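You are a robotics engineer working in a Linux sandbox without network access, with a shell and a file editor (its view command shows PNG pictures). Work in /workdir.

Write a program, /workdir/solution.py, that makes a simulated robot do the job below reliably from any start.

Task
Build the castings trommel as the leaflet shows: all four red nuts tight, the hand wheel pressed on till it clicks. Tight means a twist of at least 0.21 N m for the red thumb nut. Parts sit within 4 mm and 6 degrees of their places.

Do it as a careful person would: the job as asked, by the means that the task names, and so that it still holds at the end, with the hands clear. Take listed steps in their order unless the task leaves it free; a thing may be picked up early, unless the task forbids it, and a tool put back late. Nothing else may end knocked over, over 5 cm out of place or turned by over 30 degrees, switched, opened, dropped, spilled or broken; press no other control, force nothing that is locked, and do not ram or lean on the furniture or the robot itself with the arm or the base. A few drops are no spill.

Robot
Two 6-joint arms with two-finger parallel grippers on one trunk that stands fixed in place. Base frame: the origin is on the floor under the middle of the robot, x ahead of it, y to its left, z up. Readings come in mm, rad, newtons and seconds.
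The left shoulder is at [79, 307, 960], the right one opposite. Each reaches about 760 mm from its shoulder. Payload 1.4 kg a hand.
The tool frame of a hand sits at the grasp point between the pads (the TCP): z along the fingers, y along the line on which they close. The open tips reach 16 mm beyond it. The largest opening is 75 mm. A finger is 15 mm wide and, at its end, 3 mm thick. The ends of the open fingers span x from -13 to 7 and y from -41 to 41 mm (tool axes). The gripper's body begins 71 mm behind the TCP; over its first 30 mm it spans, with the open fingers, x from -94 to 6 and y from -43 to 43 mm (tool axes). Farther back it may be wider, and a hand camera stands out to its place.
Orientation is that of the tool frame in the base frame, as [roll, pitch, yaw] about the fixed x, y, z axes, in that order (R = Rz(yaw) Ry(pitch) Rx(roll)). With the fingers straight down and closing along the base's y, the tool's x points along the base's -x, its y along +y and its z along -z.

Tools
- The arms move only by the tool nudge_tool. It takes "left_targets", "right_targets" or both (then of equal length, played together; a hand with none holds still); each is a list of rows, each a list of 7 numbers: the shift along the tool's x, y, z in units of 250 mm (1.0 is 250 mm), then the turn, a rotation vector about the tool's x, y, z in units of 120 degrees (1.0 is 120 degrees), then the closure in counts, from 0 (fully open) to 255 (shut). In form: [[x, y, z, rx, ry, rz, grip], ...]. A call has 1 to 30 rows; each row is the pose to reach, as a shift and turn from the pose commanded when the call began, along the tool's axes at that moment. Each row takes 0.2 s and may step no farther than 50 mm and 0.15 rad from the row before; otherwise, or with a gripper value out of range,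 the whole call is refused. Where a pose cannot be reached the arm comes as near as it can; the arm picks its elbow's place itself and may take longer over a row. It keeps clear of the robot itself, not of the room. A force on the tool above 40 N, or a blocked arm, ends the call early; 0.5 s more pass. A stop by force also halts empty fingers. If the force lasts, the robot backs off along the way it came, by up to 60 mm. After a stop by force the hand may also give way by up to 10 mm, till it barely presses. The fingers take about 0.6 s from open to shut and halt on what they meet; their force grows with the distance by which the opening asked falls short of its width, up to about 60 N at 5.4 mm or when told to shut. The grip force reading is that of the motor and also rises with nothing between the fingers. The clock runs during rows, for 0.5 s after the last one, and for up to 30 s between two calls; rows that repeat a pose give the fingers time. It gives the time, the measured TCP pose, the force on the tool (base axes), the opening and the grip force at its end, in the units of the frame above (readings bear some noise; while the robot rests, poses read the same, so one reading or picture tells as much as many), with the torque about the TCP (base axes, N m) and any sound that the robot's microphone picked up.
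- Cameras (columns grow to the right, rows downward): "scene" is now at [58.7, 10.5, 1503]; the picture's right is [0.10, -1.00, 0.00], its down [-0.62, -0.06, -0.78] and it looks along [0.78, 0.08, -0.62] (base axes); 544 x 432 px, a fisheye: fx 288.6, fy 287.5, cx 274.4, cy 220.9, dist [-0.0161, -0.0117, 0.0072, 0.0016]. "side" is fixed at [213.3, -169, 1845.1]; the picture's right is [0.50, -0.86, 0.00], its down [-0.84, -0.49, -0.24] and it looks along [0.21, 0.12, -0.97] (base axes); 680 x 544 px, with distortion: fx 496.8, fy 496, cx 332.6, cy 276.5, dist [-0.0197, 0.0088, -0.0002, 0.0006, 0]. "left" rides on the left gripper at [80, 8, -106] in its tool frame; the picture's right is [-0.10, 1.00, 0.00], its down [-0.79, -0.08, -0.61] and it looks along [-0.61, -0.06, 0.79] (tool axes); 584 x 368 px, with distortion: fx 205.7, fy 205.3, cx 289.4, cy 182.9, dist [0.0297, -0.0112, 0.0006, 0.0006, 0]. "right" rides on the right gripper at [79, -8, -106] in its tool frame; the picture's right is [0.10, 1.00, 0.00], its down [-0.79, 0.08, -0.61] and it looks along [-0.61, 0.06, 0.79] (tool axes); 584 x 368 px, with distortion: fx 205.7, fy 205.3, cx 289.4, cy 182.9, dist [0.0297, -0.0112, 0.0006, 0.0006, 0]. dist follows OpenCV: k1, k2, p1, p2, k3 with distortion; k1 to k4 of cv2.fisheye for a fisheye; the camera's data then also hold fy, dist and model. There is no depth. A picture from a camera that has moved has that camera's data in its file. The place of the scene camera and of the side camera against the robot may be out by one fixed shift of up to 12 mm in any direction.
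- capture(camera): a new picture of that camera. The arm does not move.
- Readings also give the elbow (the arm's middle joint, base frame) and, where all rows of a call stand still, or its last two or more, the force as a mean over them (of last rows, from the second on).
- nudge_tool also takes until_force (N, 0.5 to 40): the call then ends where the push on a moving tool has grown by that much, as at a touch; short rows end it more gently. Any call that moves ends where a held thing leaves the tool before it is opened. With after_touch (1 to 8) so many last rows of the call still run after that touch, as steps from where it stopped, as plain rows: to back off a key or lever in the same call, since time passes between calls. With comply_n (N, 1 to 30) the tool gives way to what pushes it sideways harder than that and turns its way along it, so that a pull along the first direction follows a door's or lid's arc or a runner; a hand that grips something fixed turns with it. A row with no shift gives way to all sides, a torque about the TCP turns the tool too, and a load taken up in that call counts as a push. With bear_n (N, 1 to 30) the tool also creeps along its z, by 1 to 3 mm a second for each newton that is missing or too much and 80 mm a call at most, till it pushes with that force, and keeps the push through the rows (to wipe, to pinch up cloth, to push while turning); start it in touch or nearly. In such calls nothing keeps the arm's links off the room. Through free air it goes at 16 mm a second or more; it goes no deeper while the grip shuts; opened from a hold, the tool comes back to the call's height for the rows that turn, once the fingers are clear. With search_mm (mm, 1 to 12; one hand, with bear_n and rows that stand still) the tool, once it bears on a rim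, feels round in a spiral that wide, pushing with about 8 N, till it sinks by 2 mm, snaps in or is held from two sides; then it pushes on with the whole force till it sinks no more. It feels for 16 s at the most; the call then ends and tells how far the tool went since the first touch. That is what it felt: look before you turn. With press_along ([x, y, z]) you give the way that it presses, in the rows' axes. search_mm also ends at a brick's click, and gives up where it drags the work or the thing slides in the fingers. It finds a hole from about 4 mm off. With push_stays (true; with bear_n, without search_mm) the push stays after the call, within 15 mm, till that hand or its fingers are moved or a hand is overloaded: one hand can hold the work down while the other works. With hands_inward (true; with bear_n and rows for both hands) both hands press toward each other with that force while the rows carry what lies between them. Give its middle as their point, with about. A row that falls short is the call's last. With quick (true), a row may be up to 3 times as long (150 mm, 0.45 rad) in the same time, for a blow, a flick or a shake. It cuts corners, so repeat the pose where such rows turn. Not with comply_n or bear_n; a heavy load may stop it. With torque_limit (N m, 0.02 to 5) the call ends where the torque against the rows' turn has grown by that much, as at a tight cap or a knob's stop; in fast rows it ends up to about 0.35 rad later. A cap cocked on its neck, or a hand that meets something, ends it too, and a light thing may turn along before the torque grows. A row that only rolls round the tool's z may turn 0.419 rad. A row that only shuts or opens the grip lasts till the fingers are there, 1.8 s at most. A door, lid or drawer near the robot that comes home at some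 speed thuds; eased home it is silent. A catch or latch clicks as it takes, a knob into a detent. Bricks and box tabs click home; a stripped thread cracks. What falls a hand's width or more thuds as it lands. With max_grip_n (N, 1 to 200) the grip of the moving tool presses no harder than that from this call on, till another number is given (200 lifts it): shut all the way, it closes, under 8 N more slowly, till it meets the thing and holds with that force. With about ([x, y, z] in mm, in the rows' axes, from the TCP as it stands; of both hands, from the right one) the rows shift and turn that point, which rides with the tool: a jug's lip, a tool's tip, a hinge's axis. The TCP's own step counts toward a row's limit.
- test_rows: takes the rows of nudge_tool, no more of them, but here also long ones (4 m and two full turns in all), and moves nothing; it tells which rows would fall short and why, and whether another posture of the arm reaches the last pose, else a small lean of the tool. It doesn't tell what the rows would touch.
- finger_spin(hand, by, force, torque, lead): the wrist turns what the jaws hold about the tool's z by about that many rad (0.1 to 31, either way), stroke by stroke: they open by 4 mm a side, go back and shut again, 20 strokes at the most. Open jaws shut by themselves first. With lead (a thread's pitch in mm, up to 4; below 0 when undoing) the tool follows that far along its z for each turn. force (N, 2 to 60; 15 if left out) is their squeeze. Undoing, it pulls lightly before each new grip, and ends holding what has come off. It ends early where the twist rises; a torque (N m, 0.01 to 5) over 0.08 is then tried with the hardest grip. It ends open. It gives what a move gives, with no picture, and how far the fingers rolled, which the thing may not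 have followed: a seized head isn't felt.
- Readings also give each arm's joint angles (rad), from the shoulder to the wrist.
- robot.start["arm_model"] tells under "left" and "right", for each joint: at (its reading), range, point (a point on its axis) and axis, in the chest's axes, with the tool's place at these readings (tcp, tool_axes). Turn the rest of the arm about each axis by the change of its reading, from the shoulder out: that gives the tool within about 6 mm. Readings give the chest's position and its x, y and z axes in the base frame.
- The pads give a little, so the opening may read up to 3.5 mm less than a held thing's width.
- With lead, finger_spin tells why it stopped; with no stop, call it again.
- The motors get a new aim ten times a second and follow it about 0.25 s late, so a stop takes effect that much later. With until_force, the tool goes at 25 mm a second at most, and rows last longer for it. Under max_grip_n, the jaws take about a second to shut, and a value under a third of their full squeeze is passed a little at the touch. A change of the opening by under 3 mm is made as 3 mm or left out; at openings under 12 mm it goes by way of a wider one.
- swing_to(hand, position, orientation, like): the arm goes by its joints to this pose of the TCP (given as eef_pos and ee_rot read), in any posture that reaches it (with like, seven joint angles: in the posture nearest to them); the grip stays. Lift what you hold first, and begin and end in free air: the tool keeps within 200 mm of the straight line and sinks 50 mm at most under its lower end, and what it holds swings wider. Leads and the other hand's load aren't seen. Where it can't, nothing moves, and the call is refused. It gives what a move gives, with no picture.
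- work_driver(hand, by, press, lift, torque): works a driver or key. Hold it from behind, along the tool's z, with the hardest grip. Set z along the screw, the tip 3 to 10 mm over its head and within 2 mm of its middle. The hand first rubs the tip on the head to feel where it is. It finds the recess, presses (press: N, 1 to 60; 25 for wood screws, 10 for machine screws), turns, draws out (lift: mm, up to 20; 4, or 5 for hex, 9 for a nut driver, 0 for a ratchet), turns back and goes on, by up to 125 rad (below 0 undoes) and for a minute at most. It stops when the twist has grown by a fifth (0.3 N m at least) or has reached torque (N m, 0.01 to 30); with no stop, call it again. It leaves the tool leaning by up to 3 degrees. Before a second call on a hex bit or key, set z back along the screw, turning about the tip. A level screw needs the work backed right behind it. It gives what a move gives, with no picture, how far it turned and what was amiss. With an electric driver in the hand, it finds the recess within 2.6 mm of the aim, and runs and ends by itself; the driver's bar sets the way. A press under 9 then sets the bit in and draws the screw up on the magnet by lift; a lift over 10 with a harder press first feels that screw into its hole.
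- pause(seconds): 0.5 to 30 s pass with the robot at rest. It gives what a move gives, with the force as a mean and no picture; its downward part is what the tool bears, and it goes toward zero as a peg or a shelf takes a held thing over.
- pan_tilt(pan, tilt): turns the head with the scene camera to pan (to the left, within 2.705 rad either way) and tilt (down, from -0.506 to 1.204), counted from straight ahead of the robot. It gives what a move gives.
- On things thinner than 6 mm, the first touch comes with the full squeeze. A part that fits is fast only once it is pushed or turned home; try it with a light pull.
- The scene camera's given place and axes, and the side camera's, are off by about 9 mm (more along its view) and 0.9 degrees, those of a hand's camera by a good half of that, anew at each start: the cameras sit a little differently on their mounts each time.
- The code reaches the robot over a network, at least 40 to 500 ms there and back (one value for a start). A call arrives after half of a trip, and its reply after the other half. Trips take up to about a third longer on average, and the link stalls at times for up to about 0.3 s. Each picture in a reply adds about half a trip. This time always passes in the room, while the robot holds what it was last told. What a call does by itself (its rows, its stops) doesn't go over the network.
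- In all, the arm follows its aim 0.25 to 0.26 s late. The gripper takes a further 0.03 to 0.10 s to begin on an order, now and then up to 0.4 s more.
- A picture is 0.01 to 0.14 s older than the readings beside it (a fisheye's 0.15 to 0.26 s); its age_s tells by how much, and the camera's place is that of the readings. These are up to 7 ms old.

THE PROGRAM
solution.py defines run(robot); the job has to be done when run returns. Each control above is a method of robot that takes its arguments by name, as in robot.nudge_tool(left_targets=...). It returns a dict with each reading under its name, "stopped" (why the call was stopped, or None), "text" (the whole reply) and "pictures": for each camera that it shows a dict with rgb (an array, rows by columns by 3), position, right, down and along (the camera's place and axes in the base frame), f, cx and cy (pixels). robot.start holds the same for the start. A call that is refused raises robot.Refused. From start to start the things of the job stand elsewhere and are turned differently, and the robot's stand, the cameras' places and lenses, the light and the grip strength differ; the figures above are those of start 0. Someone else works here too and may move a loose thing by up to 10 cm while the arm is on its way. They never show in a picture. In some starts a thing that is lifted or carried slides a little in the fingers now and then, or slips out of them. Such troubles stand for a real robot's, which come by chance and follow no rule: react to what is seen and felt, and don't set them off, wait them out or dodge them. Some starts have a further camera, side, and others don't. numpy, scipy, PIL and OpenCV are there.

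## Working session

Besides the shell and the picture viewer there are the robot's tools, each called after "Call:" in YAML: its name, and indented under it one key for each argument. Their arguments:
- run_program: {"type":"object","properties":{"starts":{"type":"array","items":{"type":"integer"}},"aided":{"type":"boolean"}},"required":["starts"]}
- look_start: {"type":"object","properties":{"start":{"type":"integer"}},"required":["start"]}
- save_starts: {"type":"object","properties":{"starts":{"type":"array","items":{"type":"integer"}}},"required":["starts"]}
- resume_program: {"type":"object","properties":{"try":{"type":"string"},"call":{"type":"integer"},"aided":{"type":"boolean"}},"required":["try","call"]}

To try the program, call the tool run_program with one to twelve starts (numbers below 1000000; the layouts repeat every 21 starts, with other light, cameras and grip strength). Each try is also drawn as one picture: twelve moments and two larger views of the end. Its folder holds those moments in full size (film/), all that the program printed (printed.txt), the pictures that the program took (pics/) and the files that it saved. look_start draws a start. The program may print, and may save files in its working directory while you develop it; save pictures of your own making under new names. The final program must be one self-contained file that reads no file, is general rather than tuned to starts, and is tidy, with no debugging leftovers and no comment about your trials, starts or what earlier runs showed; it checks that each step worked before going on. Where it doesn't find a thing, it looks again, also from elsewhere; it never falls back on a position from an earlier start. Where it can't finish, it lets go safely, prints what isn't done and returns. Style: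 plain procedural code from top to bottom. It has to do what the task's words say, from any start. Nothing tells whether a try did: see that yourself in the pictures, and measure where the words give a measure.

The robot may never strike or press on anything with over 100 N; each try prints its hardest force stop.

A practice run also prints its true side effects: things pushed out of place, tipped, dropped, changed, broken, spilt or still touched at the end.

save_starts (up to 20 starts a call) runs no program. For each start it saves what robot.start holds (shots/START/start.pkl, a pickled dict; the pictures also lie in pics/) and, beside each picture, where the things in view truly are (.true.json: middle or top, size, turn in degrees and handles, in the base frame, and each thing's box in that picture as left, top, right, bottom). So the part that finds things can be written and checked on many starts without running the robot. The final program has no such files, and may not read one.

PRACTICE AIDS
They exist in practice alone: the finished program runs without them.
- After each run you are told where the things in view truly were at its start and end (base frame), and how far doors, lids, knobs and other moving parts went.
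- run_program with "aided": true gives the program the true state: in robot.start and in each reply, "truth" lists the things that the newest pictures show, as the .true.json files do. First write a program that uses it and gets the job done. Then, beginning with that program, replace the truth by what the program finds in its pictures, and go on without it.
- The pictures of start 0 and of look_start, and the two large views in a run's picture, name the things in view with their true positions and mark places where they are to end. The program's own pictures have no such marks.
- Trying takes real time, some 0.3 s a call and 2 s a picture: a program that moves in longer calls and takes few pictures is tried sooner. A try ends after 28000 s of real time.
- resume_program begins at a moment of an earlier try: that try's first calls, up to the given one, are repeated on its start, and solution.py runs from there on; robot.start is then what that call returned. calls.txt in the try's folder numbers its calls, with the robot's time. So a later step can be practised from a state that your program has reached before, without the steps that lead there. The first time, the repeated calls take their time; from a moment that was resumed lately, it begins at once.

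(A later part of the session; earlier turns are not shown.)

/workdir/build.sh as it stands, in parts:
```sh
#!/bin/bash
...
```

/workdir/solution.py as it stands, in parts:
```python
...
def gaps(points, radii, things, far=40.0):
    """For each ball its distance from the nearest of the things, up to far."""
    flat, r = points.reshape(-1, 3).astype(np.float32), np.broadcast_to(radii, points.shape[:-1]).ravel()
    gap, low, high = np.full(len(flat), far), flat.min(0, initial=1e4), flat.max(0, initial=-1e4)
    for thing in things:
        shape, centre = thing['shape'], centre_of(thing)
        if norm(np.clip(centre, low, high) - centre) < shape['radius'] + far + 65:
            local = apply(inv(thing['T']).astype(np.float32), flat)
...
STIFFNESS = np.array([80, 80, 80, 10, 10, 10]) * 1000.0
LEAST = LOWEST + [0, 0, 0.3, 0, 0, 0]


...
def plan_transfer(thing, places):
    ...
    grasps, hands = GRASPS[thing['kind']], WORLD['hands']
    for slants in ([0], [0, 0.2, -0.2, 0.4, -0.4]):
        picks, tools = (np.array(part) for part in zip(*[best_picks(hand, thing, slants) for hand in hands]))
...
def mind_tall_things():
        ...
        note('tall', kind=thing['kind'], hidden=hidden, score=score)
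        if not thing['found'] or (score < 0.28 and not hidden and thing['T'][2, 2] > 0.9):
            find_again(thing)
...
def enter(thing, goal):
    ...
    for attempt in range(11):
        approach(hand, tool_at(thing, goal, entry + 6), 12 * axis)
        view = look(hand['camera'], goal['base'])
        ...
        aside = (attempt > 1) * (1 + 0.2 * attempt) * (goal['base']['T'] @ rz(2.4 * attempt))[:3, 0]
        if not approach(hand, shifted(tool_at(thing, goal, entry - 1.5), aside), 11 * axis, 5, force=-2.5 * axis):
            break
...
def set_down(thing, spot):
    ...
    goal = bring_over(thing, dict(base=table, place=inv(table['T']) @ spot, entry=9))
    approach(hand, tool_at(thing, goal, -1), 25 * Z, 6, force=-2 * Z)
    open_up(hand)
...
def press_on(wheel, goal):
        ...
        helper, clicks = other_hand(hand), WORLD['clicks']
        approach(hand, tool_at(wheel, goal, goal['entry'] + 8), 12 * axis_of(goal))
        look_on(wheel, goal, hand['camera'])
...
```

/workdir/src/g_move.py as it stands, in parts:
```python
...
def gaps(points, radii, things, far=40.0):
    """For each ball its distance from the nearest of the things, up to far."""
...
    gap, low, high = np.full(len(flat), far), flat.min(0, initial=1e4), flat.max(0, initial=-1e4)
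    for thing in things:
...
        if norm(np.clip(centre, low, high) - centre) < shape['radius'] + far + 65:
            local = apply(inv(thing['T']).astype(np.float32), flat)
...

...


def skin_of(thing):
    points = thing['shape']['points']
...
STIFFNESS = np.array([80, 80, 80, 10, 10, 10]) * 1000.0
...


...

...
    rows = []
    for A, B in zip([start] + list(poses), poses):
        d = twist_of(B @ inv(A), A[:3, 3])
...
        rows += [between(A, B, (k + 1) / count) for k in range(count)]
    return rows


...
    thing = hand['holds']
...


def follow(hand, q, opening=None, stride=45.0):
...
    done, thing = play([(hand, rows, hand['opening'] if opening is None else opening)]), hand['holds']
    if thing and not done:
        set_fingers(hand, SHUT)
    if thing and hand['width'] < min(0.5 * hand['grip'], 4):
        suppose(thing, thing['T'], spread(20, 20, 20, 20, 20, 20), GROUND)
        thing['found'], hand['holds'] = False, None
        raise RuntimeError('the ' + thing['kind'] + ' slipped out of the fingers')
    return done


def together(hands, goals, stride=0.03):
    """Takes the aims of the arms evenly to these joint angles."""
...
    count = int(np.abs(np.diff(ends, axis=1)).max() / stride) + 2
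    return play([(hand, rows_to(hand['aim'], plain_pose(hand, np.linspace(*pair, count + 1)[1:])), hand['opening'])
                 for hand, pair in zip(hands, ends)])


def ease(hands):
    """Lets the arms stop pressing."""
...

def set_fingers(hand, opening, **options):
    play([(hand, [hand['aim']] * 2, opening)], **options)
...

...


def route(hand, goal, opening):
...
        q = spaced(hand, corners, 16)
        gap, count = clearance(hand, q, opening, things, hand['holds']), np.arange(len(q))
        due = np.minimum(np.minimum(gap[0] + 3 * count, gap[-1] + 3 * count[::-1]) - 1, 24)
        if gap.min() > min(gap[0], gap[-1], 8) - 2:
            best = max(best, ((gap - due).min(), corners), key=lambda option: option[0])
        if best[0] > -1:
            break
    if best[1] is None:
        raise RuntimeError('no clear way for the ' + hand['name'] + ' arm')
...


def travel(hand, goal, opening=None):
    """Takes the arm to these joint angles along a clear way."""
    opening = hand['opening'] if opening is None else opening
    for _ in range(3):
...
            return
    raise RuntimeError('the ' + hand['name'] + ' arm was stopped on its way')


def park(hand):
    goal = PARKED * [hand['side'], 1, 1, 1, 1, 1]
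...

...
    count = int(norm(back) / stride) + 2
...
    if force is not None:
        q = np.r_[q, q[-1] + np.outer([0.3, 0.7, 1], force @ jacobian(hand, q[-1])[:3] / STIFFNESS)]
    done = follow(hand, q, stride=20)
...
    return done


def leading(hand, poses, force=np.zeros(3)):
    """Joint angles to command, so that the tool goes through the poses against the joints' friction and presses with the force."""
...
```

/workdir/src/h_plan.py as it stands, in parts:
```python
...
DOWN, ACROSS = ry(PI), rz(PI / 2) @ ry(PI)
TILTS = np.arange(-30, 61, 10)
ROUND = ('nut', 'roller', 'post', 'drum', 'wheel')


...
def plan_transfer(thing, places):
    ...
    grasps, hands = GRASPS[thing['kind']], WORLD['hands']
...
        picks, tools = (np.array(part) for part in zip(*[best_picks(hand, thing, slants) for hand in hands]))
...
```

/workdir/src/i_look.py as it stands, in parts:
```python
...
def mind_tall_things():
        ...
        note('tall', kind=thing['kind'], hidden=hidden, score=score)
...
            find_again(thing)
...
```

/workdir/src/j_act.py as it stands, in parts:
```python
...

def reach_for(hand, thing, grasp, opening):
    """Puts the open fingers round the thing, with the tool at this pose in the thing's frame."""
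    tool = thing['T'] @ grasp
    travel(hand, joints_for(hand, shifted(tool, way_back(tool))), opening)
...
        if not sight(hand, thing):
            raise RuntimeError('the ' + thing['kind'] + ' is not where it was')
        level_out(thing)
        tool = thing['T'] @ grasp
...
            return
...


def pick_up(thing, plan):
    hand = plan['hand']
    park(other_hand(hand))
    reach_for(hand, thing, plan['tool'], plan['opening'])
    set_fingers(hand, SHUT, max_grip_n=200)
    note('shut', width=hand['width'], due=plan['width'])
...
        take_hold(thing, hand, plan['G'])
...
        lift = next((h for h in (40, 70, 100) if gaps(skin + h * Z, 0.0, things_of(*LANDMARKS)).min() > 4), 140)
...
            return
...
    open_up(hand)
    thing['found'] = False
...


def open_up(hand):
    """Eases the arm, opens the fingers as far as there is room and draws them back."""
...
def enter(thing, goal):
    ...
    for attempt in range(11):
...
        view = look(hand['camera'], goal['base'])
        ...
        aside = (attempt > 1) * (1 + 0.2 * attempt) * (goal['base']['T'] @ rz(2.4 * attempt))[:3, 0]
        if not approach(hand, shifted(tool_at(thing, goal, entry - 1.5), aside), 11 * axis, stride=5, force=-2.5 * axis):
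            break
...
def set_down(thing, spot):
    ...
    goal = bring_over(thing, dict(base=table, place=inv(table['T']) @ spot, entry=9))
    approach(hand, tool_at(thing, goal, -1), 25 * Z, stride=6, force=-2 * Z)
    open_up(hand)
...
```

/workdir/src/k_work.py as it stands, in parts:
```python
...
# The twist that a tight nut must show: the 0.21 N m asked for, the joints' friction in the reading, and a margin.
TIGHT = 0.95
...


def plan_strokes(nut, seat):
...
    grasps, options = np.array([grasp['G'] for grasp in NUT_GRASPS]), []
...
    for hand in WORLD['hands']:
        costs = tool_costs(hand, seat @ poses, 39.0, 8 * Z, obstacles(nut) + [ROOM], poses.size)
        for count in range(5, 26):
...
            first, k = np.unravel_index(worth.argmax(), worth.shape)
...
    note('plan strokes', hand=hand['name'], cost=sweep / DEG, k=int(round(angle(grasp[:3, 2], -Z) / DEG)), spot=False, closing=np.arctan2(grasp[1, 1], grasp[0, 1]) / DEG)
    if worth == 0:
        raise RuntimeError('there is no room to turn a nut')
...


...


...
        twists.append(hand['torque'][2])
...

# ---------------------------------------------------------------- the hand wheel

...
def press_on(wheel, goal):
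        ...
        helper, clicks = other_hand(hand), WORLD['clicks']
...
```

```bash
cd /workdir && cat > tmp/e1.py <<'EOF'
exec(open('/workdir/tmp/ed.py').read())
# gaps with a berth
sub('g', """    flat, r = points.reshape(-1, 3).astype(np.float32), np.broadcast_to(radii, points.shape[:-1]).ravel()
""", """    flat, radii = points.reshape(-1, 3).astype(np.float32), np.broadcast_to(radii, points.shape[:-1]).ravel()
""")
sub('g', """        shape, centre = thing['shape'], centre_of(thing)
        if norm(np.clip""", """        shape, centre, r = thing['shape'], centre_of(thing), radii + thing.get('berth', 0)
        if norm(np.clip""")
sub('g', """def skin_of(thing):""", """def is_tall(thing):
    return thing['kind'] in ('drum', 'hopper') and not thing['on'] and thing['T'][2, 2] > 0.9


def skin_of(thing):""")
sub('g', """LEAST = LOWEST + [0, 0, 0.3, 0, 0, 0]
""", """DRUM_WEIGHT = 1.5
""")
cut('g', 'def rows_to(', 'def set_fingers(', '''def rows_to(start, poses, stride=45.0, turn=0.14):
    """The poses, with more put between them where they lie over a stride or a turn apart."""
    rows = []
    for A, B in zip([start] + list(poses), poses):
        d = twist_of(B @ inv(A), A[:3, 3])
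        count = int(max(norm(d[:3]) / stride, norm(d[3:]) / turn)) + 1
        rows += [between(A, B, (k + 1) / count) for k in range(count)]
    return rows


def aimed(hand, q):
    """The joint angles to command for these: within their limits, and bearing the drum's weight if the hand holds it."""
    thing = hand['holds']
    if thing and thing['kind'] == 'drum':
        heights = apply(plain_pose(hand, q[..., None, :] + np.eye(7, 6) / 1000) @ thing['local'], thing['shape']['centre'])[..., 2]
        q = q + DRUM_WEIGHT * 1000 * (heights[..., :6] - heights[..., 6:]) / STIFFNESS
    return np.clip(q, LOWEST + [0, 0, 0.3, 0, 0, 0], HIGHEST)


def follow(hand, q, opening=None, stride=45.0):
    rows = rows_to(hand['aim'], plain_pose(hand, aimed(hand, q)), stride)
    done, thing = play([(hand, rows, hand['opening'] if opening is None else opening)]), hand['holds']
    if thing and not done:
        set_fingers(hand, SHUT)
    if thing and hand['width'] < min(0.5 * hand['grip'], 4):
        suppose(thing, thing['T'], spread(20, 20, 20, 20, 20, 20), GROUND)
        thing['found'], hand['holds'] = False, None
        raise RuntimeError('the ' + thing['kind'] + ' slipped out of the fingers')
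    return done


def together(hands, goals, stride=0.03):
    """Takes the aims of the arms evenly to these joint angles."""
    ends = np.array([(plain_joints(hand, hand['aim']), aimed(hand, q)) for hand, q in zip(hands, goals)])
    count = int(np.abs(np.diff(ends, axis=1)).max() / stride) + 2
    return play([(hand, rows_to(hand['aim'], plain_pose(hand, np.linspace(*pair, count + 1)[1:])), hand['opening'])
                 for hand, pair in zip(hands, ends)])


def ease(hands):
    """Lets the arms stop pressing."""
    for _ in range(3):
        if max(np.abs((plain_joints(hand, hand['aim']) - aimed(hand, hand['q'])) / BACKLASH).max() for hand in hands) > 3:
            together(hands, [hand['q'] for hand in hands], 0.05)


''')
cut('g', 'def route(', 'def park(', '''def detours(hand, ends):
    """Pairs of joint angles by which to go between these ends: none, then lifted ever higher and drawn in, then by chance."""
    lift, draw, tools = np.array([0, -1, 0, 1, 0, 0]) / 430, np.array([0, -0.5, 1, -0.5, 0, 0]), true_pose(hand, ends)
    rises = np.maximum(np.subtract.outer((0, 860, 920, 980, 1050, 1130), tools[:, 2, 3]), 25)[..., None]
    lifted = np.stack([joints_for(hand, shifted(tools, rises * Z)), ends + rises * lift, ends + rises * lift + 0.5 * draw], 1)
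    rises, draws = np.moveaxis(RANDOM.uniform((0, -0.3), (340, 1), (50, 2, 1, 2)), -1, 0)
    chance = ends + rises * lift + draws * draw + RANDOM.normal(size=(50, 2, 6)) * 0.15
    pairs = np.r_[[ends], lifted.reshape(-1, 2, 6), chance[plain_pose(hand, chance)[..., 2, 3].max(1).argsort()]]
    return np.clip(pairs, LOWEST + [0.02, 0.02, 0.5, 0.02, 0.02, 0.02], HIGHEST - 0.02)


def route(hand, goal, opening):
    """Rows of joint angles along a clear way to the goal, closer together where the way is narrow or the load heavy."""
    things, best = [dict(thing, berth=10 * is_tall(thing)) for thing in obstacles()[:-1]] + [ROOM], (-np.inf, None)
    for pair in detours(hand, np.array([hand['q'], goal])):
        corners = np.r_[[hand['q']], pair, [goal]]
        q = spaced(hand, corners, 16)
        gap, count = clearance(hand, q, opening, things, hand['holds']), np.arange(len(q))
        due = np.minimum(np.minimum(gap[0] + 3 * count, gap[-1] + 3 * count[::-1]) - 1, 24)
        if gap.min() > min(gap[0], gap[-1], 8) - 2:
            best = max(best, ((gap - due).min(), corners), key=lambda option: option[0])
        if best[0] > -1:
            break
    if best[1] is None:
        raise RuntimeError('no clear way for the ' + hand['name'] + ' arm')
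    note('route', short=best[0], top=true_pose(hand, best[1])[:, 2, 3].max()) if hand['holds'] or best[0] < -1 else 0
    return spaced(hand, best[1], 42 if best[0] > -1 and hand['holds'] is not the('drum') else 22, eased=True)


def travel(hand, goal, opening=None):
    """Takes the arm to these joint angles along a clear way."""
    opening = hand['opening'] if opening is None else opening
    for _ in range(3):
        if follow(hand, np.r_[route(hand, goal, max(opening, hand['width'] * bool(hand['holds']))), [goal]], opening):
            return
    raise RuntimeError('the ' + hand['name'] + ' arm was stopped on its way')


''')
cut('g', 'def approach(', 'def leading(', '''def approach(hand, T, back, short=0.0, stride=9.0, force=None):
    """Brings the tool in a straight line, against back and as long as that, to T, each joint coming from one side so that its lag is known.
    Where it is to stop short of T, in free air, it learns from that how far the tool hangs off its aim."""
    count = int(norm(back) / stride) + 2
    left = np.r_[1, 1, np.linspace(1, 0, count + 1)[:-1], 0.5 / count, 0.15 / count, 0]
    line = joints_for(hand, shifted(T, np.outer(left + short / norm(back), back)))
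    lag = BACKLASH * np.sign(joints_for(hand, T) - joints_for(hand, shifted(T, 4 * unit(back))) + 1e-9)
    q = line + np.outer(np.r_[-1.5, -1.5, 0.5, np.ones(len(line) - 3)], lag)
    if force is not None:
        q = np.r_[q, q[-1] + np.outer([0.3, 0.7, 1], force @ jacobian(hand, q[-1])[:3] / STIFFNESS)]
    done = follow(hand, q, stride=20)
    if done and short:
        miss = plain_pose(hand, hand['q']) @ inv(plain_pose(hand, line[-1]))
        note('hang', by=(miss @ hand['aim'] - hand['aim'])[:3, 3], turn=norm(logr(miss)) / DEG)
        hand['aim'] = miss @ hand['aim'] if norm(logr(miss)) > 2 * DEG else pose(hand['aim'], (miss @ hand['aim'])[:3, 3])
    return done


''')
cut('j', 'def reach_for(', 'def open_up(', '''def reach_for(hand, thing, grasp, opening):
    """Puts the open fingers round the thing, with the tool at this pose in the thing's frame."""
    tool = thing['T'] @ grasp
    travel(hand, joints_for(hand, shifted(tool, way_back(tool))), opening)
    for leeway in (1, 1.2, 1.5):
        if not sight(hand, thing):
            raise RuntimeError('the ' + thing['kind'] + ' is not where it was')
        level_out(thing)
        tool = thing['T'] @ grasp
        approach(hand, tool, way_back(tool, 20), 20)
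        approach(hand, tool, way_back(tool, 20))
        note('at grasp', miss=(inv(tool) @ hand['T'])[:3, 3])
        if (np.abs(inv(tool) @ hand['T'])[:3, 3] < leeway * np.array([4.5, 3.5, 4])).all():
            return
        glide(hand, shifted(hand['T'], way_back(tool)))
    raise RuntimeError('the fingers do not get round the ' + thing['kind'])


def pick_up(thing, plan):
    hand = plan['hand']
    park(other_hand(hand))
    reach_for(hand, thing, plan['tool'], plan['opening'])
    set_fingers(hand, SHUT, max_grip_n=200)
    note('shut', width=hand['width'], due=plan['width'])
    if abs(hand['width'] + 1 - plan['width']) < 4:
        take_hold(thing, hand, plan['G'])
        skin, start = apply(thing['T'], skin_of(thing)), hand['T']
        lift = next((h for h in (40, 70, 100) if gaps(skin + h * Z, 0.0, things_of(*LANDMARKS)).min() > 4), 140)
        glide(hand, shifted(start, lift * Z), 8)
        note('lifted', short=lift - (hand['T'] - start)[2, 3])
        if (hand['T'] - start)[2, 3] > lift - 20:
            return
        glide(hand, start, 8)
    open_up(hand)
    thing['found'] = False
    raise RuntimeError('the fingers did not lift the ' + thing['kind'])


''')
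sub('j', "approach(hand, tool_at(thing, goal, entry + 6), 12 * axis)", "approach(hand, tool_at(thing, goal, entry - 1.5), 12 * axis, 7.5)")
sub('j', "aside), 11 * axis, 5, force=-2.5 * axis)", "aside), 11 * axis, stride=5, force=-2.5 * axis)")
sub('j', "25 * Z, 6, force=-2 * Z)", "25 * Z, stride=6, force=-2 * Z)")
sub('k', "approach(hand, tool_at(wheel, goal, goal['entry'] + 8), 12 * axis_of(goal))", "approach(hand, tool_at(wheel, goal, goal['entry']), 12 * axis_of(goal), 8)")
sub('j', """ROUND = ('nut', 'roller', 'post', 'drum', 'wheel')
""", "")
sub('h', """TILTS = np.arange(-30, 61, 10)
""", """TILTS = np.arange(-30, 61, 10)
ROUND = ('nut', 'roller', 'post', 'drum', 'wheel')
""")
cut('k', 'def plan_strokes(', '# ---------------------------------------------------------------- the hand wheel', '''def plan_strokes(nut, seat):
    """The hand, the angle of the longest clear stroke, and the tool's pose at its middle in the frame of the nut's seat."""
    grasps, options = np.array([grasp['G'] for grasp in NUT_GRASPS]), []
    poses = at(z=1) @ spins(48)[:, None] @ grasps
    for hand in WORLD['hands']:
        costs = tool_costs(hand, seat @ poses, 39.0, 8 * Z, obstacles(nut) + [ROOM], poses.size)
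        for count in range(5, 26):
            worst, sweep = costs[(np.arange(48)[:, None] + np.arange(count)) % 48].max(1), (count - 1) * PI / 24
            worth = count * (1 - 1.3 * (grasps[:, 0, 2] ** 2 + grasps[:, 1, 2] ** 2)) / (1 + 0.6 * worst) * ((count < 8) | (worst < 0.35))
            first, k = np.unravel_index(worth.argmax(), worth.shape)
            options.append((worth.max(), hand, sweep, rz(sweep / 2) @ poses[first, k]))
    worth, hand, sweep, grasp = max(options, key=lambda option: option[0])
    note('plan strokes', hand=hand['name'], cost=sweep / DEG, k=int(round(angle(grasp[:3, 2], -Z) / DEG)), spot=False, closing=np.arctan2(grasp[1, 1], grasp[0, 1]) / DEG)
    if worth == 0:
        raise RuntimeError('there is no room to turn a nut')
    return hand, sweep, grasp


def stroke(hand, seat, grasp, first, last, grip):
    """Opens the fingers, takes them to the first angle about the nut, shuts them and turns the nut on to the last."""
    now = yaw_of(inv(seat) @ hand['T'] @ inv(grasp))
    back, forth = (np.linspace(a, b, int(abs(b - a) / 0.33) + 2)[1:] for a, b in ((now, first), (first, last)))
    poses = plain_pose(hand, aimed(hand, leading(hand, seat @ rz(np.r_[back, forth]) @ grasp, -Z)))
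    legs = [rows_to(hand['aim'], [plain_pose(hand, hand['q'])], turn=0.42)]
    for leg in (poses[:len(back)], poses[[len(back) - 1]], poses[len(back) - 1:]):
        legs.append(rows_to(legs[-1][-1], leg, turn=0.42))
    done = play([(hand, sum(legs, []), np.repeat([hand['opening'], 38, 38, SHUT], [len(leg) for leg in legs]))], quick=True, max_grip_n=grip)
    miss = (inv(seat) @ hand['T'] - rz(last) @ grasp)[:3, 3]
    note('stroke', by=(first - last) / DEG, M=hand['torque'][2], w=hand['width'], miss=miss)
    if not (done and 23 < hand['width'] < 32 and miss[2] < 7 and norm(miss) < 15):
        raise RuntimeError('the fingers have lost their hold on a nut')


def run_down(hand, seat, grasp, sweep, height, doubtful):
    """Runs the nut down from this height with a grip that slips before it can harm the thread, in short strokes over the doubtful end."""
    twists = [0.0]
    while height > 0 and not (twists[-1] > SEATED and (height < doubtful or twists[-2] > SEATED)):
        turn = sweep if height - sweep * PITCH / (2 * PI) > doubtful else min(sweep, PI / 4)
        stroke(hand, seat, grasp, turn / 2, -turn / 2, RUNNING_GRIP)
        height -= turn * PITCH / (2 * PI)
        twists.append(hand['torque'][2])
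    note('run down', left=height)


def tighten(hand, seat, grasp, sweep):
    """Turns the nut on in small steps with the hardest grip, till it is tight or the stroke ends. Returns the greatest twist."""
    stroke(hand, seat, grasp, sweep / 2, sweep / 2, 200)
    tool, turn, twists = inv(seat) @ hand['T'], 0.0, [0.0]
    while turn < sweep and twists[-1] < TIGHT:
        turn += np.clip((TIGHT + 0.3 - twists[-1]) / 8, 0.05, 0.12)
        if not follow(hand, leading(hand, [seat @ rz(-turn) @ tool])):
            raise RuntimeError('the arm was stopped at a nut')
        twists.append(hand['torque'][2])
    note('snug', w=hand['width'], r=np.rint(100 * np.array(twists[1:])).astype(int))
    ease([hand])
    return max(twists)


def nut_height(hand, nut, goal, guess):
    """Measures how high the nut is over its seat."""
    bed = goal['base']
    T = bed['T'] @ goal['place'] @ at(z=guess) @ rz(yaw_of(inv(bed['T']) @ hand['T'] @ ACROSS))
    suppose(nut, T, spread(0.4, 0.4, 2.5, 0.7, 0.7, 15), bed, bed)
    seen = measure(look(hand['camera'], bed), [nut], 0.3)['good']
    note('nut height first', h=offset_of(nut, goal)[2], seen=seen)
    if not (seen and offset_of(nut, goal)[2] < guess + 2) and not inspect(nut) and not seen:
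        suppose(nut, nut['T'], NUDGED, GROUND)
        nut['found'] = False
        raise RuntimeError('a nut has come off')
    note('nut height', h=offset_of(nut, goal)[2])
    return offset_of(nut, goal)[2]


def screw_on(nut, goal):
    """Sets the nut on its thread, runs it down and tightens it."""
    bed, fresh = goal['base'], not nut['on']
    if fresh:
        mount(nut, dict(goal, place=goal['place'] @ at(z=THREAD)))
    hand, sweep, grasp = plan_strokes(nut, bed['T'] @ goal['place'])
    park(other_hand(hand))
    tool = bed['T'] @ goal['place'] @ grasp
    if not fresh:
        travel(hand, joints_for(hand, shifted(tool, way_back(tool))), 44.0)
    height = THREAD if fresh else nut_height(hand, nut, goal, THREAD / 2)
    reach_for(hand, bed, goal['place'] @ grasp, 44.0)
    seat, twists, tight = bed['T'] @ goal['place'], [], False
    run_down(hand, seat, grasp, sweep, *((height + 0.3, 0.9 * PITCH) if fresh else (height + 1.5, 3.0)))
    while len(twists) < 9 and not tight:
        twists.append(tighten(hand, seat, grasp, min(sweep, PI / 2)))
        tight = twists[-1] >= TIGHT or sum(twist > 0.7 * TIGHT for twist in twists) > 3
    open_up(hand)
    if not tight or nut_height(hand, nut, goal, 0) > 2.5:
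        raise RuntimeError('a nut is not tight on its seat')


''')
sub('k', """TIGHT = 0.95
""", """TIGHT = 0.95
SEATED = 0.38
""")
sub('i', "if not thing['found'] or (score < 0.28 and not hidden and thing['T'][2, 2] > 0.9):", "if not thing['found'] or (score < 0.28 and not hidden and is_tall(thing)):")
sub('h', "for slants in ([0], [0, 0.2, -0.2, 0.4, -0.4]):", "for slants in [[0]] + [[0, 0.2, -0.2, 0.4, -0.4]] * (thing['kind'] not in ROUND):")
EOF
python3 tmp/e1.py && grep -n "LEAST" src/*.py; sed -n 1,80p src/a_geom.py | grep -n "^def \|^[A-Z]" ; cat tmp/fake.py; cat tmp/par2.sh; nproc; free -g
```

```text
3:Every part has a small solid model.  The models are matched to the edges in the pictures, which gives the
13:PI = np.pi
14:DEG = PI / 180
15:X, Y, Z = np.eye(3)
20:def rotv(v):
24:def logr(R):
28:def pose(R=np.eye(3), p=(0, 0, 0)):
34:def at(x=0.0, y=0.0, z=0.0):
40:def turn(i, j, a):
48:def rx(a):
52:def ry(a):
56:def rz(a):
60:def apply(T, points):
65:def norm(v):
69:def unit(v):
74:def angle(a, b):
78:def wrap(a, period=2 * PI):
# smoke test of solution.py (dev build) with a kinematic fake robot: python3 tmp/fake.py START...
import sys,os,pickle,time
for S in map(int,sys.argv[1:]):
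    d='/tmp/fk_start%d'%S; os.makedirs(d,exist_ok=True); os.chdir(d); G={'__name__':'sol'}
    exec(compile(open('/workdir/solution.py').read(),'solution.py','exec'),G)
    exec('''
class Robot:
    Refused=ValueError; t=0
    def __init__(s):
        s.h=[dict(shoulder=np.array([60,300*k,960.]),q=PARKED*[k,1,1,1,1,1],w=75.,side=k,name=n) for k,n in((1,'left'),(-1,'right'))]; s.start=s.reply()
    def reply(s,text=''):
        r=dict(t=s.t,stopped=None,text=text)
        for h in s.h:
            T=plain_pose(h,h['q']); q=h['q']; k=-h['side']; n=h['name']
            r.update({n+'_eef_pos':T[:3,3],n+'_ee_rot':Rotation.from_matrix(T[:3,:3]).as_euler('xyz'),n+'_width':h['w'],n+'_ft_torque':[0,0,1.0],n+'_force':[0,0,0],n+'_joint angles':[k*q[0],q[1],0,q[2],q[3],k*q[4]+PI/2,k*q[5]]})
        return r
    def nudge_tool(s,**k):
        DEV['strokes']=DEV.get('strokes',0)+1 if k.get('quick') else 0 if 'max_grip_n' in k else DEV.get('strokes',0)
        for h in s.h:
            rows=k.get(h['name']+'_targets')
            if rows:
                rows=np.array(rows); assert 1<=len(rows)<=30 and np.isfinite(rows).all(); P=np.array([np.eye(4)]+[pose(rotv(r[3:6]*120*DEG),r[:3]*250) for r in rows]); D=inv(P[:-1])@P[1:]; f=3 if k.get('quick') else 1
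                assert norm(D[:,:3,3]).max()<50*f and Rotation.from_matrix(D[:,:3,:3]).magnitude().max()<.15*f
                h['q']=plain_joints(h,plain_pose(h,h['q'])@P[-1]); o=(255-rows[-1,6])/3.4; h['w']=o if o>0.1 else h['w'] if h.get('shut') else WORLD.pop('due',9.); h['shut']=o<=0.1; n=len(rows)
        s.t+=n*.2+.9; return s.reply('heard: click' if len([a for a in k if 'targets' in a])>1 else '')
    def pause(s,**k): return s.reply()
    pan_tilt=pause
    def capture(s,camera):
        s.t+=.6; return dict(s.reply(),pictures={camera:dict(rgb=np.zeros((368,584,3),np.uint8),right=X,down=Y,along=Z,position=0*X,f=205.,cx=290.,cy=183.)})
def match(view,group,scene,centre,C,count=3,most=400):
    np.linalg.cholesky(C+1e-12*np.eye(6)); return dict(d=np.zeros(6),centre=centre,info=inv(spread(1,1,1,1,1,1)),pull=np.zeros(6),score=.6,count=50)
def take_stock():
    if WORLD.get('stocked'): return [park(h) for h in WORLD['hands']]
    r=WORLD['robot']; WORLD.update(pickle.load(open('/workdir/tmp/d%d.pkl'%(START%21),'rb')),robot=r,stocked=True); WORLD['head']=[b for b in WORLD['blocks'] if b.get('name')=='scene'][0]
    for t in WORLD['things']: t['shape']=SHAPES[t['kind']]
    for b in WORLD['blocks']:
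        if 'hand' in b: b.setdefault('on',b['hand'])
    note_readings(r.reply())
    for h in WORLD['hands']: h.update(aim=plain_pose(h,h['q']),looks=0)
def find(t,*a,**k): t['found']=t['T'][2,3]>0; return t['found']
def find_in_holder(t): return False
def fresh_clues(): return []
def keep_view(v): WORLD['views'].append(v)
def rub(hand,tool,axis,*a,_r=rub,**k): _r(hand,tool,axis,*a,**k); glide(hand,shifted(tool,-5*axis))
def pick_up(t,p,_p=pick_up): WORLD['due']=p['width']; _p(t,p)
BACKLASH=BACKLASH*1e-3; STIFFNESS=STIFFNESS*30
def checkpoint(tag): pass
def _flush(): pass
t0=time.time(); R=Robot(); run(R)
L=open('log.txt').read()
import re
out=['%s %s%.1f#%s%s'%(m[0][:3],m[1][0],float(m[2]),m[3],'*'*(m[4]=='True')) if m[0] else 'ERR(%s)'%m[5] if m[5] else 'D(%s)'%m[6].replace('gap=','').replace('tilts=','') for m in re.findall(r'plan (\\w+) hand=(\\w+) cost=(\\S+) k=(\\d+) spot=(\\w+)|ERROR e=(.*)|drag option cost=(.*)',L)]
__import__('builtins').print(START,'cpu %.0f sim %.0f'%(time.time()-t0,R.t),' '.join(out),L[L.index('CRASH'):][-700:] if 'CRASH' in L else '',flush=True)
''',G)
# par2.sh script args... : splits the args over two processes
export OMP_NUM_THREADS=1 OPENBLAS_NUM_THREADS=1; s=$1; shift
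[ $# = 0 ] && set -- $(seq 0 20) 013:7 013:8 013:10 013:15 013:18 013:19 013:33 013:54 013:75 013:117 013:180 013:201 010:37 010:58 010:96 010:138 010:159 012:243
n=$(( ($#+1)/2 )); a=$(echo "$@" | cut -d' ' -f1-$n); b=$(echo "$@" | cut -s -d' ' -f$((n+1))-)
(python3 $s $a > tmp/o1.txt 2>&1 & python3 $s $b > tmp/o2.txt 2>&1; wait); cat tmp/o1.txt tmp/o2.txt
2
               total        used        free      shared  buff/cache   available
Mem:               3           0           3           0           0           3
Swap:              0           0           0
```

```bash
cd /workdir && export OMP_NUM_THREADS=1 OPENBLAS_NUM_THREADS=1; python3 - <<'EOF'
exec(open('/workdir/tmp/ed.py').read())
sub('tmp/fake.py', "h['w'] if h.get('shut') else", "27.6 if k.get('quick') else h['w'] if h.get('shut') else")
sub('tmp/fake.py', "[0,0,1.0]", "[0,0,0.1 if getattr(s,'quick',0) else 1.0]")
sub('tmp/fake.py', "        DEV['strokes']=DEV.get('strokes',0)+1 if k.get('quick') else 0 if 'max_grip_n' in k else DEV.get('strokes',0)\n", "        s.quick=k.get('quick')\n")
EOF
./build.sh dev/x5.py && time sh tmp/fk.sh $(seq 1 20); grep -ah " route " /tmp/fk_start*/log.txt | awk '{split($4,a,"=");split($5,b,"="); n++; if(a[2]<-1){s++; print a[2],b[2]}; if (b[2]>1100) h++} END {print n,s,h}' | tail -30 | tr '\n' ';'
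```

```text
2284 solution.py
1 cpu 18 sim 1534 sta linf brur4.7 hopl5.5* 
2 cpu 16 sim 1456 drul3.6 
3 cpu 20 sim 1501 brur2.5 drul5.0* 
4 cpu 15 sim 1473 stal3.5 roll3.0 
5 cpu 21 sim 1511 stal3.0 brur5.0* 
6 cpu 21 sim 1567 sta linf nut rinf brur3.0 hopl7.8* 
7 cpu 28 sim 1644 nut rinf stal6.0* hop linf roll5.6 drul4.6* 
8 cpu 25 sim 1598 sta linf nut rinf brur2.0 drul2.3 
9 cpu 26 sim 1556 sta linf nut rinf 
10 cpu 27 sim 1588 nut rinf stal12.5* 
11 cpu 21 sim 1531 stal3.0 stal3.5 brur6.2* drul4.6* 
12 cpu 16 sim 1437 stal3.5 brur2.0 
13 cpu 25 sim 1575 sta linf brur2.5 drul4.7* 
14 cpu 19 sim 1483 stal3.8 
15 cpu 27 sim 1642 sta linf brur2.0 nutl8.5 drul4.6* 
16 cpu 22 sim 1494 stal3.6 drul2.4 
17 cpu 25 sim 1479 stal3.5 
18 cpu 20 sim 1560 brur2.0 hop linf hopl8.2* 
19 cpu 28 sim 1515 stal3.5 stal3.0 drul4.9* 
20 cpu 21 sim 1497 
-3.87 1013.22;-5.93 1037.35;-1.14 1061.97;-1.95 1061.19;-2.46 1091.84;-8.38 1146.78;-8.33 1147.01;-3.28 920.00;-1.96 1047.81;-4.71 989.02;-3.97 1213.16;-2.64 1253.91;-1.25 953.55;-1.32 1094.52;-2.04 1287.37;-6.15 1251.28;-2.54 949.68;-2.75 1008.50;-21.55 1212.55;-8.60 1083.04;-3.10 1355.34;-1.57 992.17;-10.72 1050.00;-2.03 1050.00;-3.32 1129.40;411 25 14;
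real	3m47.719s
user	7m16.832s
sys	0m3.589s
```

```bash
cd /workdir && export OMP_NUM_THREADS=1; cat tmp/tt.py; cat tmp/fa.py; sh tmp/l.sh 013 201 22 50 | head -20;  sh tmp/l.sh 014 1053 600 612;  sh tmp/l.sh 014 1053 803 816; sh tmp/l.sh 014 1056 385 398
```

```text
# truth track: tt.py RUN_startS name [a b]: prints when the thing's truth changes
import pickle,sys,numpy as np
f=open(f'/workdir/runs/{sys.argv[1]}/snaps.pkl','rb'); last={}; a,b=(map(int,sys.argv[3:5]) if sys.argv[3:] else (0,1e9)); pn=0
while 1:
    try: p=pickle.load(f)
    except EOFError: break
    if p.get('truth') and a<=p['n']<=b:
        tr=p['truth']; tr=tr if isinstance(tr,list) else sum([v if isinstance(v,list) else v.get('things',[]) for v in tr.values()],[])
        for i,t in enumerate([t for t in tr if sys.argv[2] in t['name']]):
            v=np.array(list(t.get('middle') or t.get('centre') or t.get('center'))+[t.get('yaw_deg',t.get('yaw',0)),t.get('tilt_deg',t.get('tilt',0))])
            if i not in last or np.abs(v-last[i][1]).max()>2.5: print('%s->%d'%(last.get(i,[0])[0],p['n']),i,np.rint(v).astype(int),end='; '); last[i]=[p['n'],v]
            last[i][0]=p['n']
print()
# aim vs measured: fa.py RUN_startS a b [hand]
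exec(open('/workdir/load.py').read())
np.set_printoptions(precision=0,suppress=True,linewidth=200)
f=open(f'/workdir/runs/{sys.argv[1]}/snaps.pkl','rb'); a,b=int(sys.argv[2]),int(sys.argv[3]); t0=0
while 1:
    try: p=pickle.load(f)
    except EOFError: break
    if p['n']>b: break
    if 'call' not in p: continue
    r=p['r']
    if a<=p['n']:
        for i,n in enumerate(('left','right')):
            if n+'_targets' in p['k']:
                h=dict(shoulder=np.array([60,300-600*i,960.]),side=1-2*i); rows=p['k'][n+'_targets']
                T=pose(Rotation.from_euler('xyz',r[n+'_ee_rot']).as_matrix(),r[n+'_eef_pos']); d=twist_of(p['aim'][i]@inv(T),T[:3,3])/[1,1,1,DEG,DEG,DEG]
                print(p['n'],n[0],len(rows),'%.1fs'%(r['t']-t0),'pos',T[:3,3],'aim-',d,'q',p['q'][i]/DEG,'F',np.array(r[n+'_force']),'w',r[n+'_width'],(r['stopped'] or '')[:60],*[l for l in r['text'].split('\n') if len(sys.argv)>4 and not l.startswith(('left_','right_','chest','t:','head'))])
    t0=r['t']
 23 52 found r=tab lea24 bed21 lef14 rig10 dru30 ora27 bla43 whe43 bru25 rol rol rol rol nut44 nut43 nut43 nut41 pos pos whi24 hop
 23 52 .pic c=left f=fing+:0.93(0.5) left_:0.58(2.2) bed:0.56(2.0)
 23 52 == take_stock True real=108 cpu=20
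 24 52 plan stand hand=right cost=3.20 k=27 spot=False
 27 74 .pic c=right f=fing+:0.46(1.5) left_:0.40(11.5) left_:0.43(4.4) stand:0.44(2.7)
 29 80 at grasp miss=[-0.7 0.1 -0.1]
 30 82 shut width=29.40 due=30
 31 84 !! nudge_tool stopped=stopped in row 6 (right hand): the held thing left the tool;  
 32 86 ERROR e=the stand slipped out of the fingers
 35 91 plan stand hand=right cost=3.27 k=27 spot=False
 35 91 .pic c=scene f=right:0.41(4.1) left_:0.43(2.3) bed:0.48(1.6)
 37 99 .pic c=right f=fing+:0.40(2.9) left_:0.44(2.5) stand:0.51(2.6)
 39 105 at grasp miss=[-0.4 -0.4 0.2]
 40 106 shut width=29.60 due=30
 43 116 .pic c=right f=bed:0.52(5.9) stand:0.52(0.8)
 45 119 hover off=[4.3 -5.1 -0.1] attempt=0
 45 119 .pic c=right f=bed:0.51(0.3)
 46 124 peck off=[0.4 -2.5 -14.6]
 47 125 down off=[2 1.8 4.3]
 48 130 shaken off=[0.6 0.8 -0.9]
 600 1397 misfit post found=True shift=[1.1 -0.4 1.4] turn=0.20
 600 1397 .pic c=left f=bed:0.71(1.2) post:0.68(1.8)
 600 1397 == post True real=2654 cpu=71
 601 1397 plan brush hand=right cost=9.67 k=126 spot=True
 604 1406 .pic c=right f=right:0.50(4.0) brush:0.75(1.0)
 606 1410 at grasp miss=[0.5 -0.1 -1.3]
 607 1412 shut width=63.80 due=63.40
 609 1416 !! nudge_tool stopped=stopped in row 6 (right hand): the held thing left the tool;  
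 610 1417 ERROR e=the brush slipped out of the fingers
 612 1421 .pic c=scene f=bed:0.49(3.4) left_:0.60(5.5) right:0.63(1.6)
 805 1903 misfit drum found=True shift=[-0.5 -1.1 -0.2] turn=0.30
 805 1903 .pic c=right f=bed:0.00(0.0) drum:0.57(3.1)
 805 1903 == drum True real=3683 cpu=87
 806 1903 plan hopper hand=left cost=0.04 k=7 spot=False
 809 1912 .pic c=left f=left_:0.82(2.3) hoppe:0.48(0.7)
 811 1917 at grasp miss=[0.3 0.2 0.6]
 812 1918 shut width=55.40 due=56
 813 1921 !! nudge_tool stopped=stopped in row 6 (left hand): the held thing left the tool;  
 814 1922 ERROR e=the hopper slipped out of the fingers
 816 1925 .pic c=scene f=bed:0.48(3.6) left_:0.60(5.6) right:0.67(1.2)
 387 934 misfit roller found=True shift=[-1.5 -2.9 1.7] turn=0.65
 387 934 .pic c=left f=bed:0.62(0.5) rolle:0.59(3.6)
 387 934 == roller True real=1589 cpu=83
 388 934 plan black_pan hand=right cost=0.30 k=94 spot=False
 391 942 .pic c=right f=right:0.78(1.7) black:0.57(0.9)
 393 946 at grasp miss=[-3.1 5.1 -16.3]
 394 948 shut width=1.60 due=1.80
 396 956 !! nudge_tool stopped=stopped in row 29 (right hand): the held thing left the tool;  
 397 957 ERROR e=the black_pan slipped out of the fingers
```

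```bash
cd /workdir && export OMP_NUM_THREADS=1; sh tmp/l.sh 014 1069 570 584; python3 tmp/fa.py 014_start1069 578 582 | sh tmp/c.sh | cut -c1-150;  python3 tmp/fa.py 014_start1053 607 610 | sh tmp/c.sh | cut -c1-150; python3 tmp/fa.py 014_start1053 812 814 | sh tmp/c.sh | cut -c1-150; python3 tmp/tt.py 014_start1053 hopper 800 900; python3 tmp/tt.py 014_start1053 brush 590 660; grep -a -B12 "CRASH" runs/010_start117/log.txt runs/010_start75/log.txt | grep -av "pic" | cut -c1-170 | tail -16; for r in runs/01[34]*; do n=$(grep -ac "slid=True" $r/log.txt); [ $n -gt 0 ] && echo -n "$r $n; "; done
```

```text
 572 1474 plan drum hand=right cost=1.08 k=3 spot=False
 572 1474 .pic c=left f=left_:0.43(1.4) bed:0.59(0.6) drum:0.71(16.3)
 576 1487 .pic c=right f=left_:0.53(2.5) drum:0.59(2.6)
 578 1492 at grasp miss=[-0.4 0.2 0.3]
 579 1494 shut width=9.50 due=10
 581 1502 !! nudge_tool stopped=stopped in row 13 (right hand): the held thing left the tool;  heard: thud | stops so far: 3 | sto
 582 1503 ERROR e=the drum slipped out of the fingers
 584 1509 .pic c=scene f=bed:0.52(3.5) left_:0.49(6.0) right:0.66(1.1)
578 r 8 2.4s pos [306 310 845] aim- [-1 2 -4 -0 -0 0] q [62 72 85 -69 -38 -85] F [4 4 -4] w 28.2 
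579 r 2 1.5s pos [306 310 847] aim- [-2 1 -5 -1 0 0] q [62 72 85 -69 -38 -85] F [0 -1 1] w 9.5 
580 r 6 2.0s pos [305 304 857] aim- [2 5 30 4 -2 0] q [62 65 90 -63 -38 -85] F [2 4 -6] w 9.5 
581 r 30 5.6s pos [323 181 1297] aim- [-18 -114 -236 -5 115 -34] q [56 18 97 -60 -33 -87] F [1 2 0] w 0.0 stopped in row 13 (right hand): the held thi
582 r 2 1.2s pos [323 181 1297] aim- [0 -0 0 0 -0 0] q [56 18 97 -60 -33 -87] F [-0 -0 -0] w 0.0 
607 r 2 1.7s pos [602 -292 764] aim- [4 2 -1 -0 -1 -0] q [-1 57 71 25 -4 1] F [-4 -0 1] w 63.8 
608 r 6 1.8s pos [598 -293 803] aim- [6 1 8 -0 -1 0] q [-1 53 69 31 -4 1] F [1 -1 -2] w 63.8 
609 r 11 2.2s pos [482 -233 820] aim- [-84 19 -26 -1 -2 -7] q [9 30 105 21 5 18] F [0 0 -0] w 0.0 stopped in row 6 (right hand): the held thing left t
610 r 2 1.0s pos [482 -234 820] aim- [-0 0 0 -0 0 -0] q [9 30 105 21 5 18] F [2 -1 -0] w 0.0 
812 l 2 1.7s pos [377 624 868] aim- [-2 -0 -5 -1 0 -0] q [45 37 81 49 -13 -47] F [-1 -0 0] w 55.4 
813 l 6 2.4s pos [380 623 913] aim- [-2 -0 1 -0 0 0] q [44 35 73 57 -13 -47] F [-2 -1 -1] w 0.0 stopped in row 6 (left hand): the held thing left the 
814 l 2 1.0s pos [380 623 913] aim- [0 -0 -0 0 -0 -0] q [44 35 73 57 -13 -47] F [-0 -0 -0] w 0.0 
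0->800 0 [382 622 814  96   0]; 824->831 0 [467 299 866 -90   0]; 831->833 0 [467 296 846 -90   1]; 833->838 0 [466 297 819 -90   0]; 
0->591 0 [543 216 801   0   0]; 0->591 1 [541 128 927  15   0]; 0->591 2 [ 620 -247  757  -86    0]; 593->600 1 [541 126 801  15   0]; 604->612 2 [ 540 -223  757  -93    0]; 620->626 2 [ 396 -130  790 -121    2]; 626->630 2 [ 391 -133  757 -121    0]; 633->639 2 [528 171 906 -90   2]; 639->641 2 [537 175 901 -89  14]; 641->643 2 [540 173 888 -89  15]; 643->647 2 [543 172 888 -88  15]; 649->659 2 [534 171 856 -91   0]; 
runs/010_start117/log.txt- 129   262 turned off=[ 3.7  5.4 19.5] tq=[-9.  5. 16.] w=28.10
runs/010_start117/log.txt- 131   263 seen off=[-1.4  0.8 10.2] tilt=[ 0.6 -0.4]
runs/010_start117/log.txt- 135   269 regrip off=[ 0.7  0.8 11.3] w=26.40
runs/010_start117/log.txt- 136   272 turned off=[ 2.4  3.3 14.9] tq=[ -9. -20.  10.] w=26.40
runs/010_start117/log.txt- 138   272 seen off=[ 0.4  0.4 10. ] tilt=[-0.  -0.5]
runs/010_start117/log.txt- 142   278 regrip off=[-0.9  2.6 12. ] w=0.00
runs/010_start117/log.txt: 143   280 CRASH e=Traceback (most recent call last):
--
runs/010_start75/log.txt-  76   153 regrip off=[-1.6  3.9  7.4] w=27.20
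runs/010_start75/log.txt-  77   156 turned off=[-3.9 -3.1  6.7] tq=[ -25. -200.  261.] w=27.20
runs/010_start75/log.txt-  79   157 seen off=[-4.4 -0.8  7.8] tilt=[ 2.3 -1.2]
runs/010_start75/log.txt-  83   163 regrip off=[-2.   4.4  7.3] w=27.90
runs/010_start75/log.txt-  84   166 turned off=[-3.5 -3.1  6.7] tq=[  14. -117.  240.] w=26.80
runs/010_start75/log.txt-  86   167 seen off=[-5.6 -0.2  7.3] tilt=[ 2.5 -2.1]
runs/010_start75/log.txt-  90   173 regrip off=[ 6.3  9.5 12.4] w=0.00
runs/010_start75/log.txt:  91   176 CRASH e=Traceback (most recent call last):
runs/013_start8 1; runs/014_start1053 2; runs/014_start1054 1; runs/014_start1060 2; runs/014_start1063 2; runs/014_start1068 1; runs/014_start1069 4; 
```

```bash
cd /workdir && export OMP_NUM_THREADS=1; python3 tmp/ms.py 014 | cut -c1-200; grep -ah "misfit .*_pan" runs/014*/log.txt runs/013*/log.txt | sed 's/.*misfit //; s/_pan found=True shift=//; s/turn=//' | sh tmp/c.sh | tr '\n' ';' | cut -c1-2200; cat tmp/rp.py | head -40
```

```text
stand 24 med [-0.1  0.1  0.8  0.2  0.9] sd [0.9 0.6 0.3 0.1 0.6] max [1.6 1.6 1.4 0.4 1.8] att [23  1]
nut 42 med [-0.1 -0.1  1.   0.4  0.5] sd [0.9 0.7 0.5 0.2 0.7] max [ 6.8 10.2 15.2  6.5  1.4] att [36  6]
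roller 44 med [-0.8 -0.8  1.8  0.6  1.1] sd [0.8 1.1 0.6 0.3 0.5] max [3.3 3.8 2.9 1.5 1.8] att [35  8  0  0  0  0  1]
black_ 8 med [0.5 0.6 0.6 1.3 0.5] sd [0.3 1.3 1.4 0.7 0.4] max [2.1 2.5 2.1 2.3 1.1] att [7 1]
orange 8 med [0.9 1.  0.6 1.7 0.1] sd [1.6 1.  0.4 0.7 0.4] max [2.8 3.6 1.3 2.4 0.9] att [8]
white_ 8 med [0.7 1.  0.5 1.7 0.7] sd [0.7 0.9 1.  0.8 0.5] max [1.5 1.9 1.5 2.8 1.2] att [6 1 1]
post 16 med [0.  0.7 1.  0.2 0.2] sd [0.4 0.5 0.1 0.1 0.4] max [1.2 2.  1.5 0.9 1. ] att [15  1]
brush 13 med [0.4 0.5 1.9 2.4 2.6] sd [1.  0.6 1.3 2.  3. ] max [ 3.4  2.3  6.7  6.7 13.5] att [10  3]
drum 15 med [-0.5 -0.6  0.3  0.4  0.6] sd [0.7 0.9 0.4 0.3 0.6] max [2.5 2.2 1.  1.  1.6] att [13  2]
hopper 7 med [-0.8 -0.9  0.4  0.5  0.3] sd [0.4 0.4 1.2 0.1 0.4] max [1.1 1.2 1.5 1.7 1.1] att [5 2]
black[0.5 2.5 -0.8] 1.52;orange[0.8 0.9 0.8] 0.74;white[0.3 -0.5 -0.4] 1.73;black[1 0.9 0.3] 1.00;orange[0.5 0.4 -1.3] 1.59;white[1.2 0.7 0.8] 0.72;black[0.4 -1.5 2.1] 2.33;orange[1.5 1.1 1.1] 2.02;white[1.5 -1.4 1.5] 2.33;black[0.5 -0.4 1.8] 1.63;orange[-1.4 1.2 -1.3] 0.70;white[1.5 1.6 1.3] 0.80;black[0.7 1.3 -0.4] 1.01;orange[-0.9 1.8 0.5] 0.32;white[0.9 1.9 0.2] 1.29;black[0.2 0.2 0.8] 0.74;orange[0.9 3.6 0.7] 2.42;white[0.3 1.4 0.2] 1.72;black[2.1 1.3 0.4] 0.68;orange[2.4 -0.1 0.3] 1.99;white[-0.7 0.5 -0.5] 2.77;black[0.3 -1.5 1.5] 1.90;orange[2.8 -0.1 0.7] 1.90;white[0.5 1.7 1 ] 1.99;black[1.6 -0.4 -1.1] 2.01;black[0.9 0.2 0.9] 2.36;black[1.2 -0.8 -1 ] 1.59;black[0.6 -0.1 -0 ] 0.40;
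# replay of recorded survey pictures: Replay('013:19'[, first call]) stands for the robot
exec(open('/workdir/load.py').read())
np.set_printoptions(precision=1,suppress=True,linewidth=200)
def records(run):
    f=open('/workdir/runs/%s/snaps.pkl'%run.replace(':','_start'),'rb'); out=[]
    while True:
        try: out.append(pickle.load(f))
        except Exception: return out
class Replay:
    class Refused(Exception): pass
    def __init__(s,run):
        run,first=(run.split('@')+[0])[:2]; s.P=dict(scene=[],left=[],right=[])
        if ':' not in run: V,s.truth=survey_log(int(run))
        else:
            V=[]; tr={}
            for p in records(run):
                if 'call' in p and 't' in p['r']: r=p['r']
                if 'png' in p and p['n']>=int(first) and sum(v[0]!='scene' for v in V)<8:
                    V.append((p['name'],dict(p['pic'],rgb=cv2.imdecode(p['png'],1)),r)); tr.update({(t['name'],tuple(np.round(np.array(t['centre'])/5))):t for t in p.get('truth') or []})
            s.truth=list(tr.values())
        for c,p,r in V: s.P[c].append((p,r))
        s.start=s.now=V[0][2]
    def move(s,**k): return dict(s.now,stopped=None,text='')
    nudge_tool=pause=pan_tilt=move
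    def capture(s,camera):
        p,r=s.P[camera][-1] if camera=='scene' else s.P[camera].pop(0)
        return dict(s.now,text='',pictures={camera:p})
def travel(hand,goal,opening=None):
    R=WORLD['robot']; R.now=R.P[hand['name']][0][1]; call('nudge_tool')
def park(hand): pass
SETS=[str(k) for k in range(21)]+['013:%d'%k for k in (7,8,10,15,18,19,33,54,75,117,180,201)]+['010:37','010:58','010:96','010:138','010:159','012:243']
def errors(R):
    b=[t for t in R.truth if 'bed' in t['name']][0]; off=np.r_[the('bed')['T'][:2,3]-b['centre'][:2],0]; out=['bed %.0f %.0f %.0fd'%(*off[:2],wrap(yaw_of(the('bed')['T'])-b['yaw']*DEG)/DEG)]
    for t in WORLD['things'][3:]:
        cs=[np.array(x['centre'])+off for x in R.truth if NAMES.get(x['name'])==t['kind']]
        P=apply(t['T'],t['shape']['corners']); c=(P.min(0)+P.max(0))/2; k=2 if 'board' in t['kind'] else 3
        e=min([min(norm((c-x)[:k]),norm((centre_of(t)-x)[:k])) for x in cs]) if cs and t['kind']!='nut' else 0
        sc=max([r[0] for r in t.get('results') or [(1,)]])
        if e>9 or not t['found'] or sc<0.22 and 'board' not in t['kind']: out.append('%s s%.0f e%.0f%s'%(t['kind'][:5],100*sc,e,'?'*(not t['found'])))
    return ' | '.join(out)
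```

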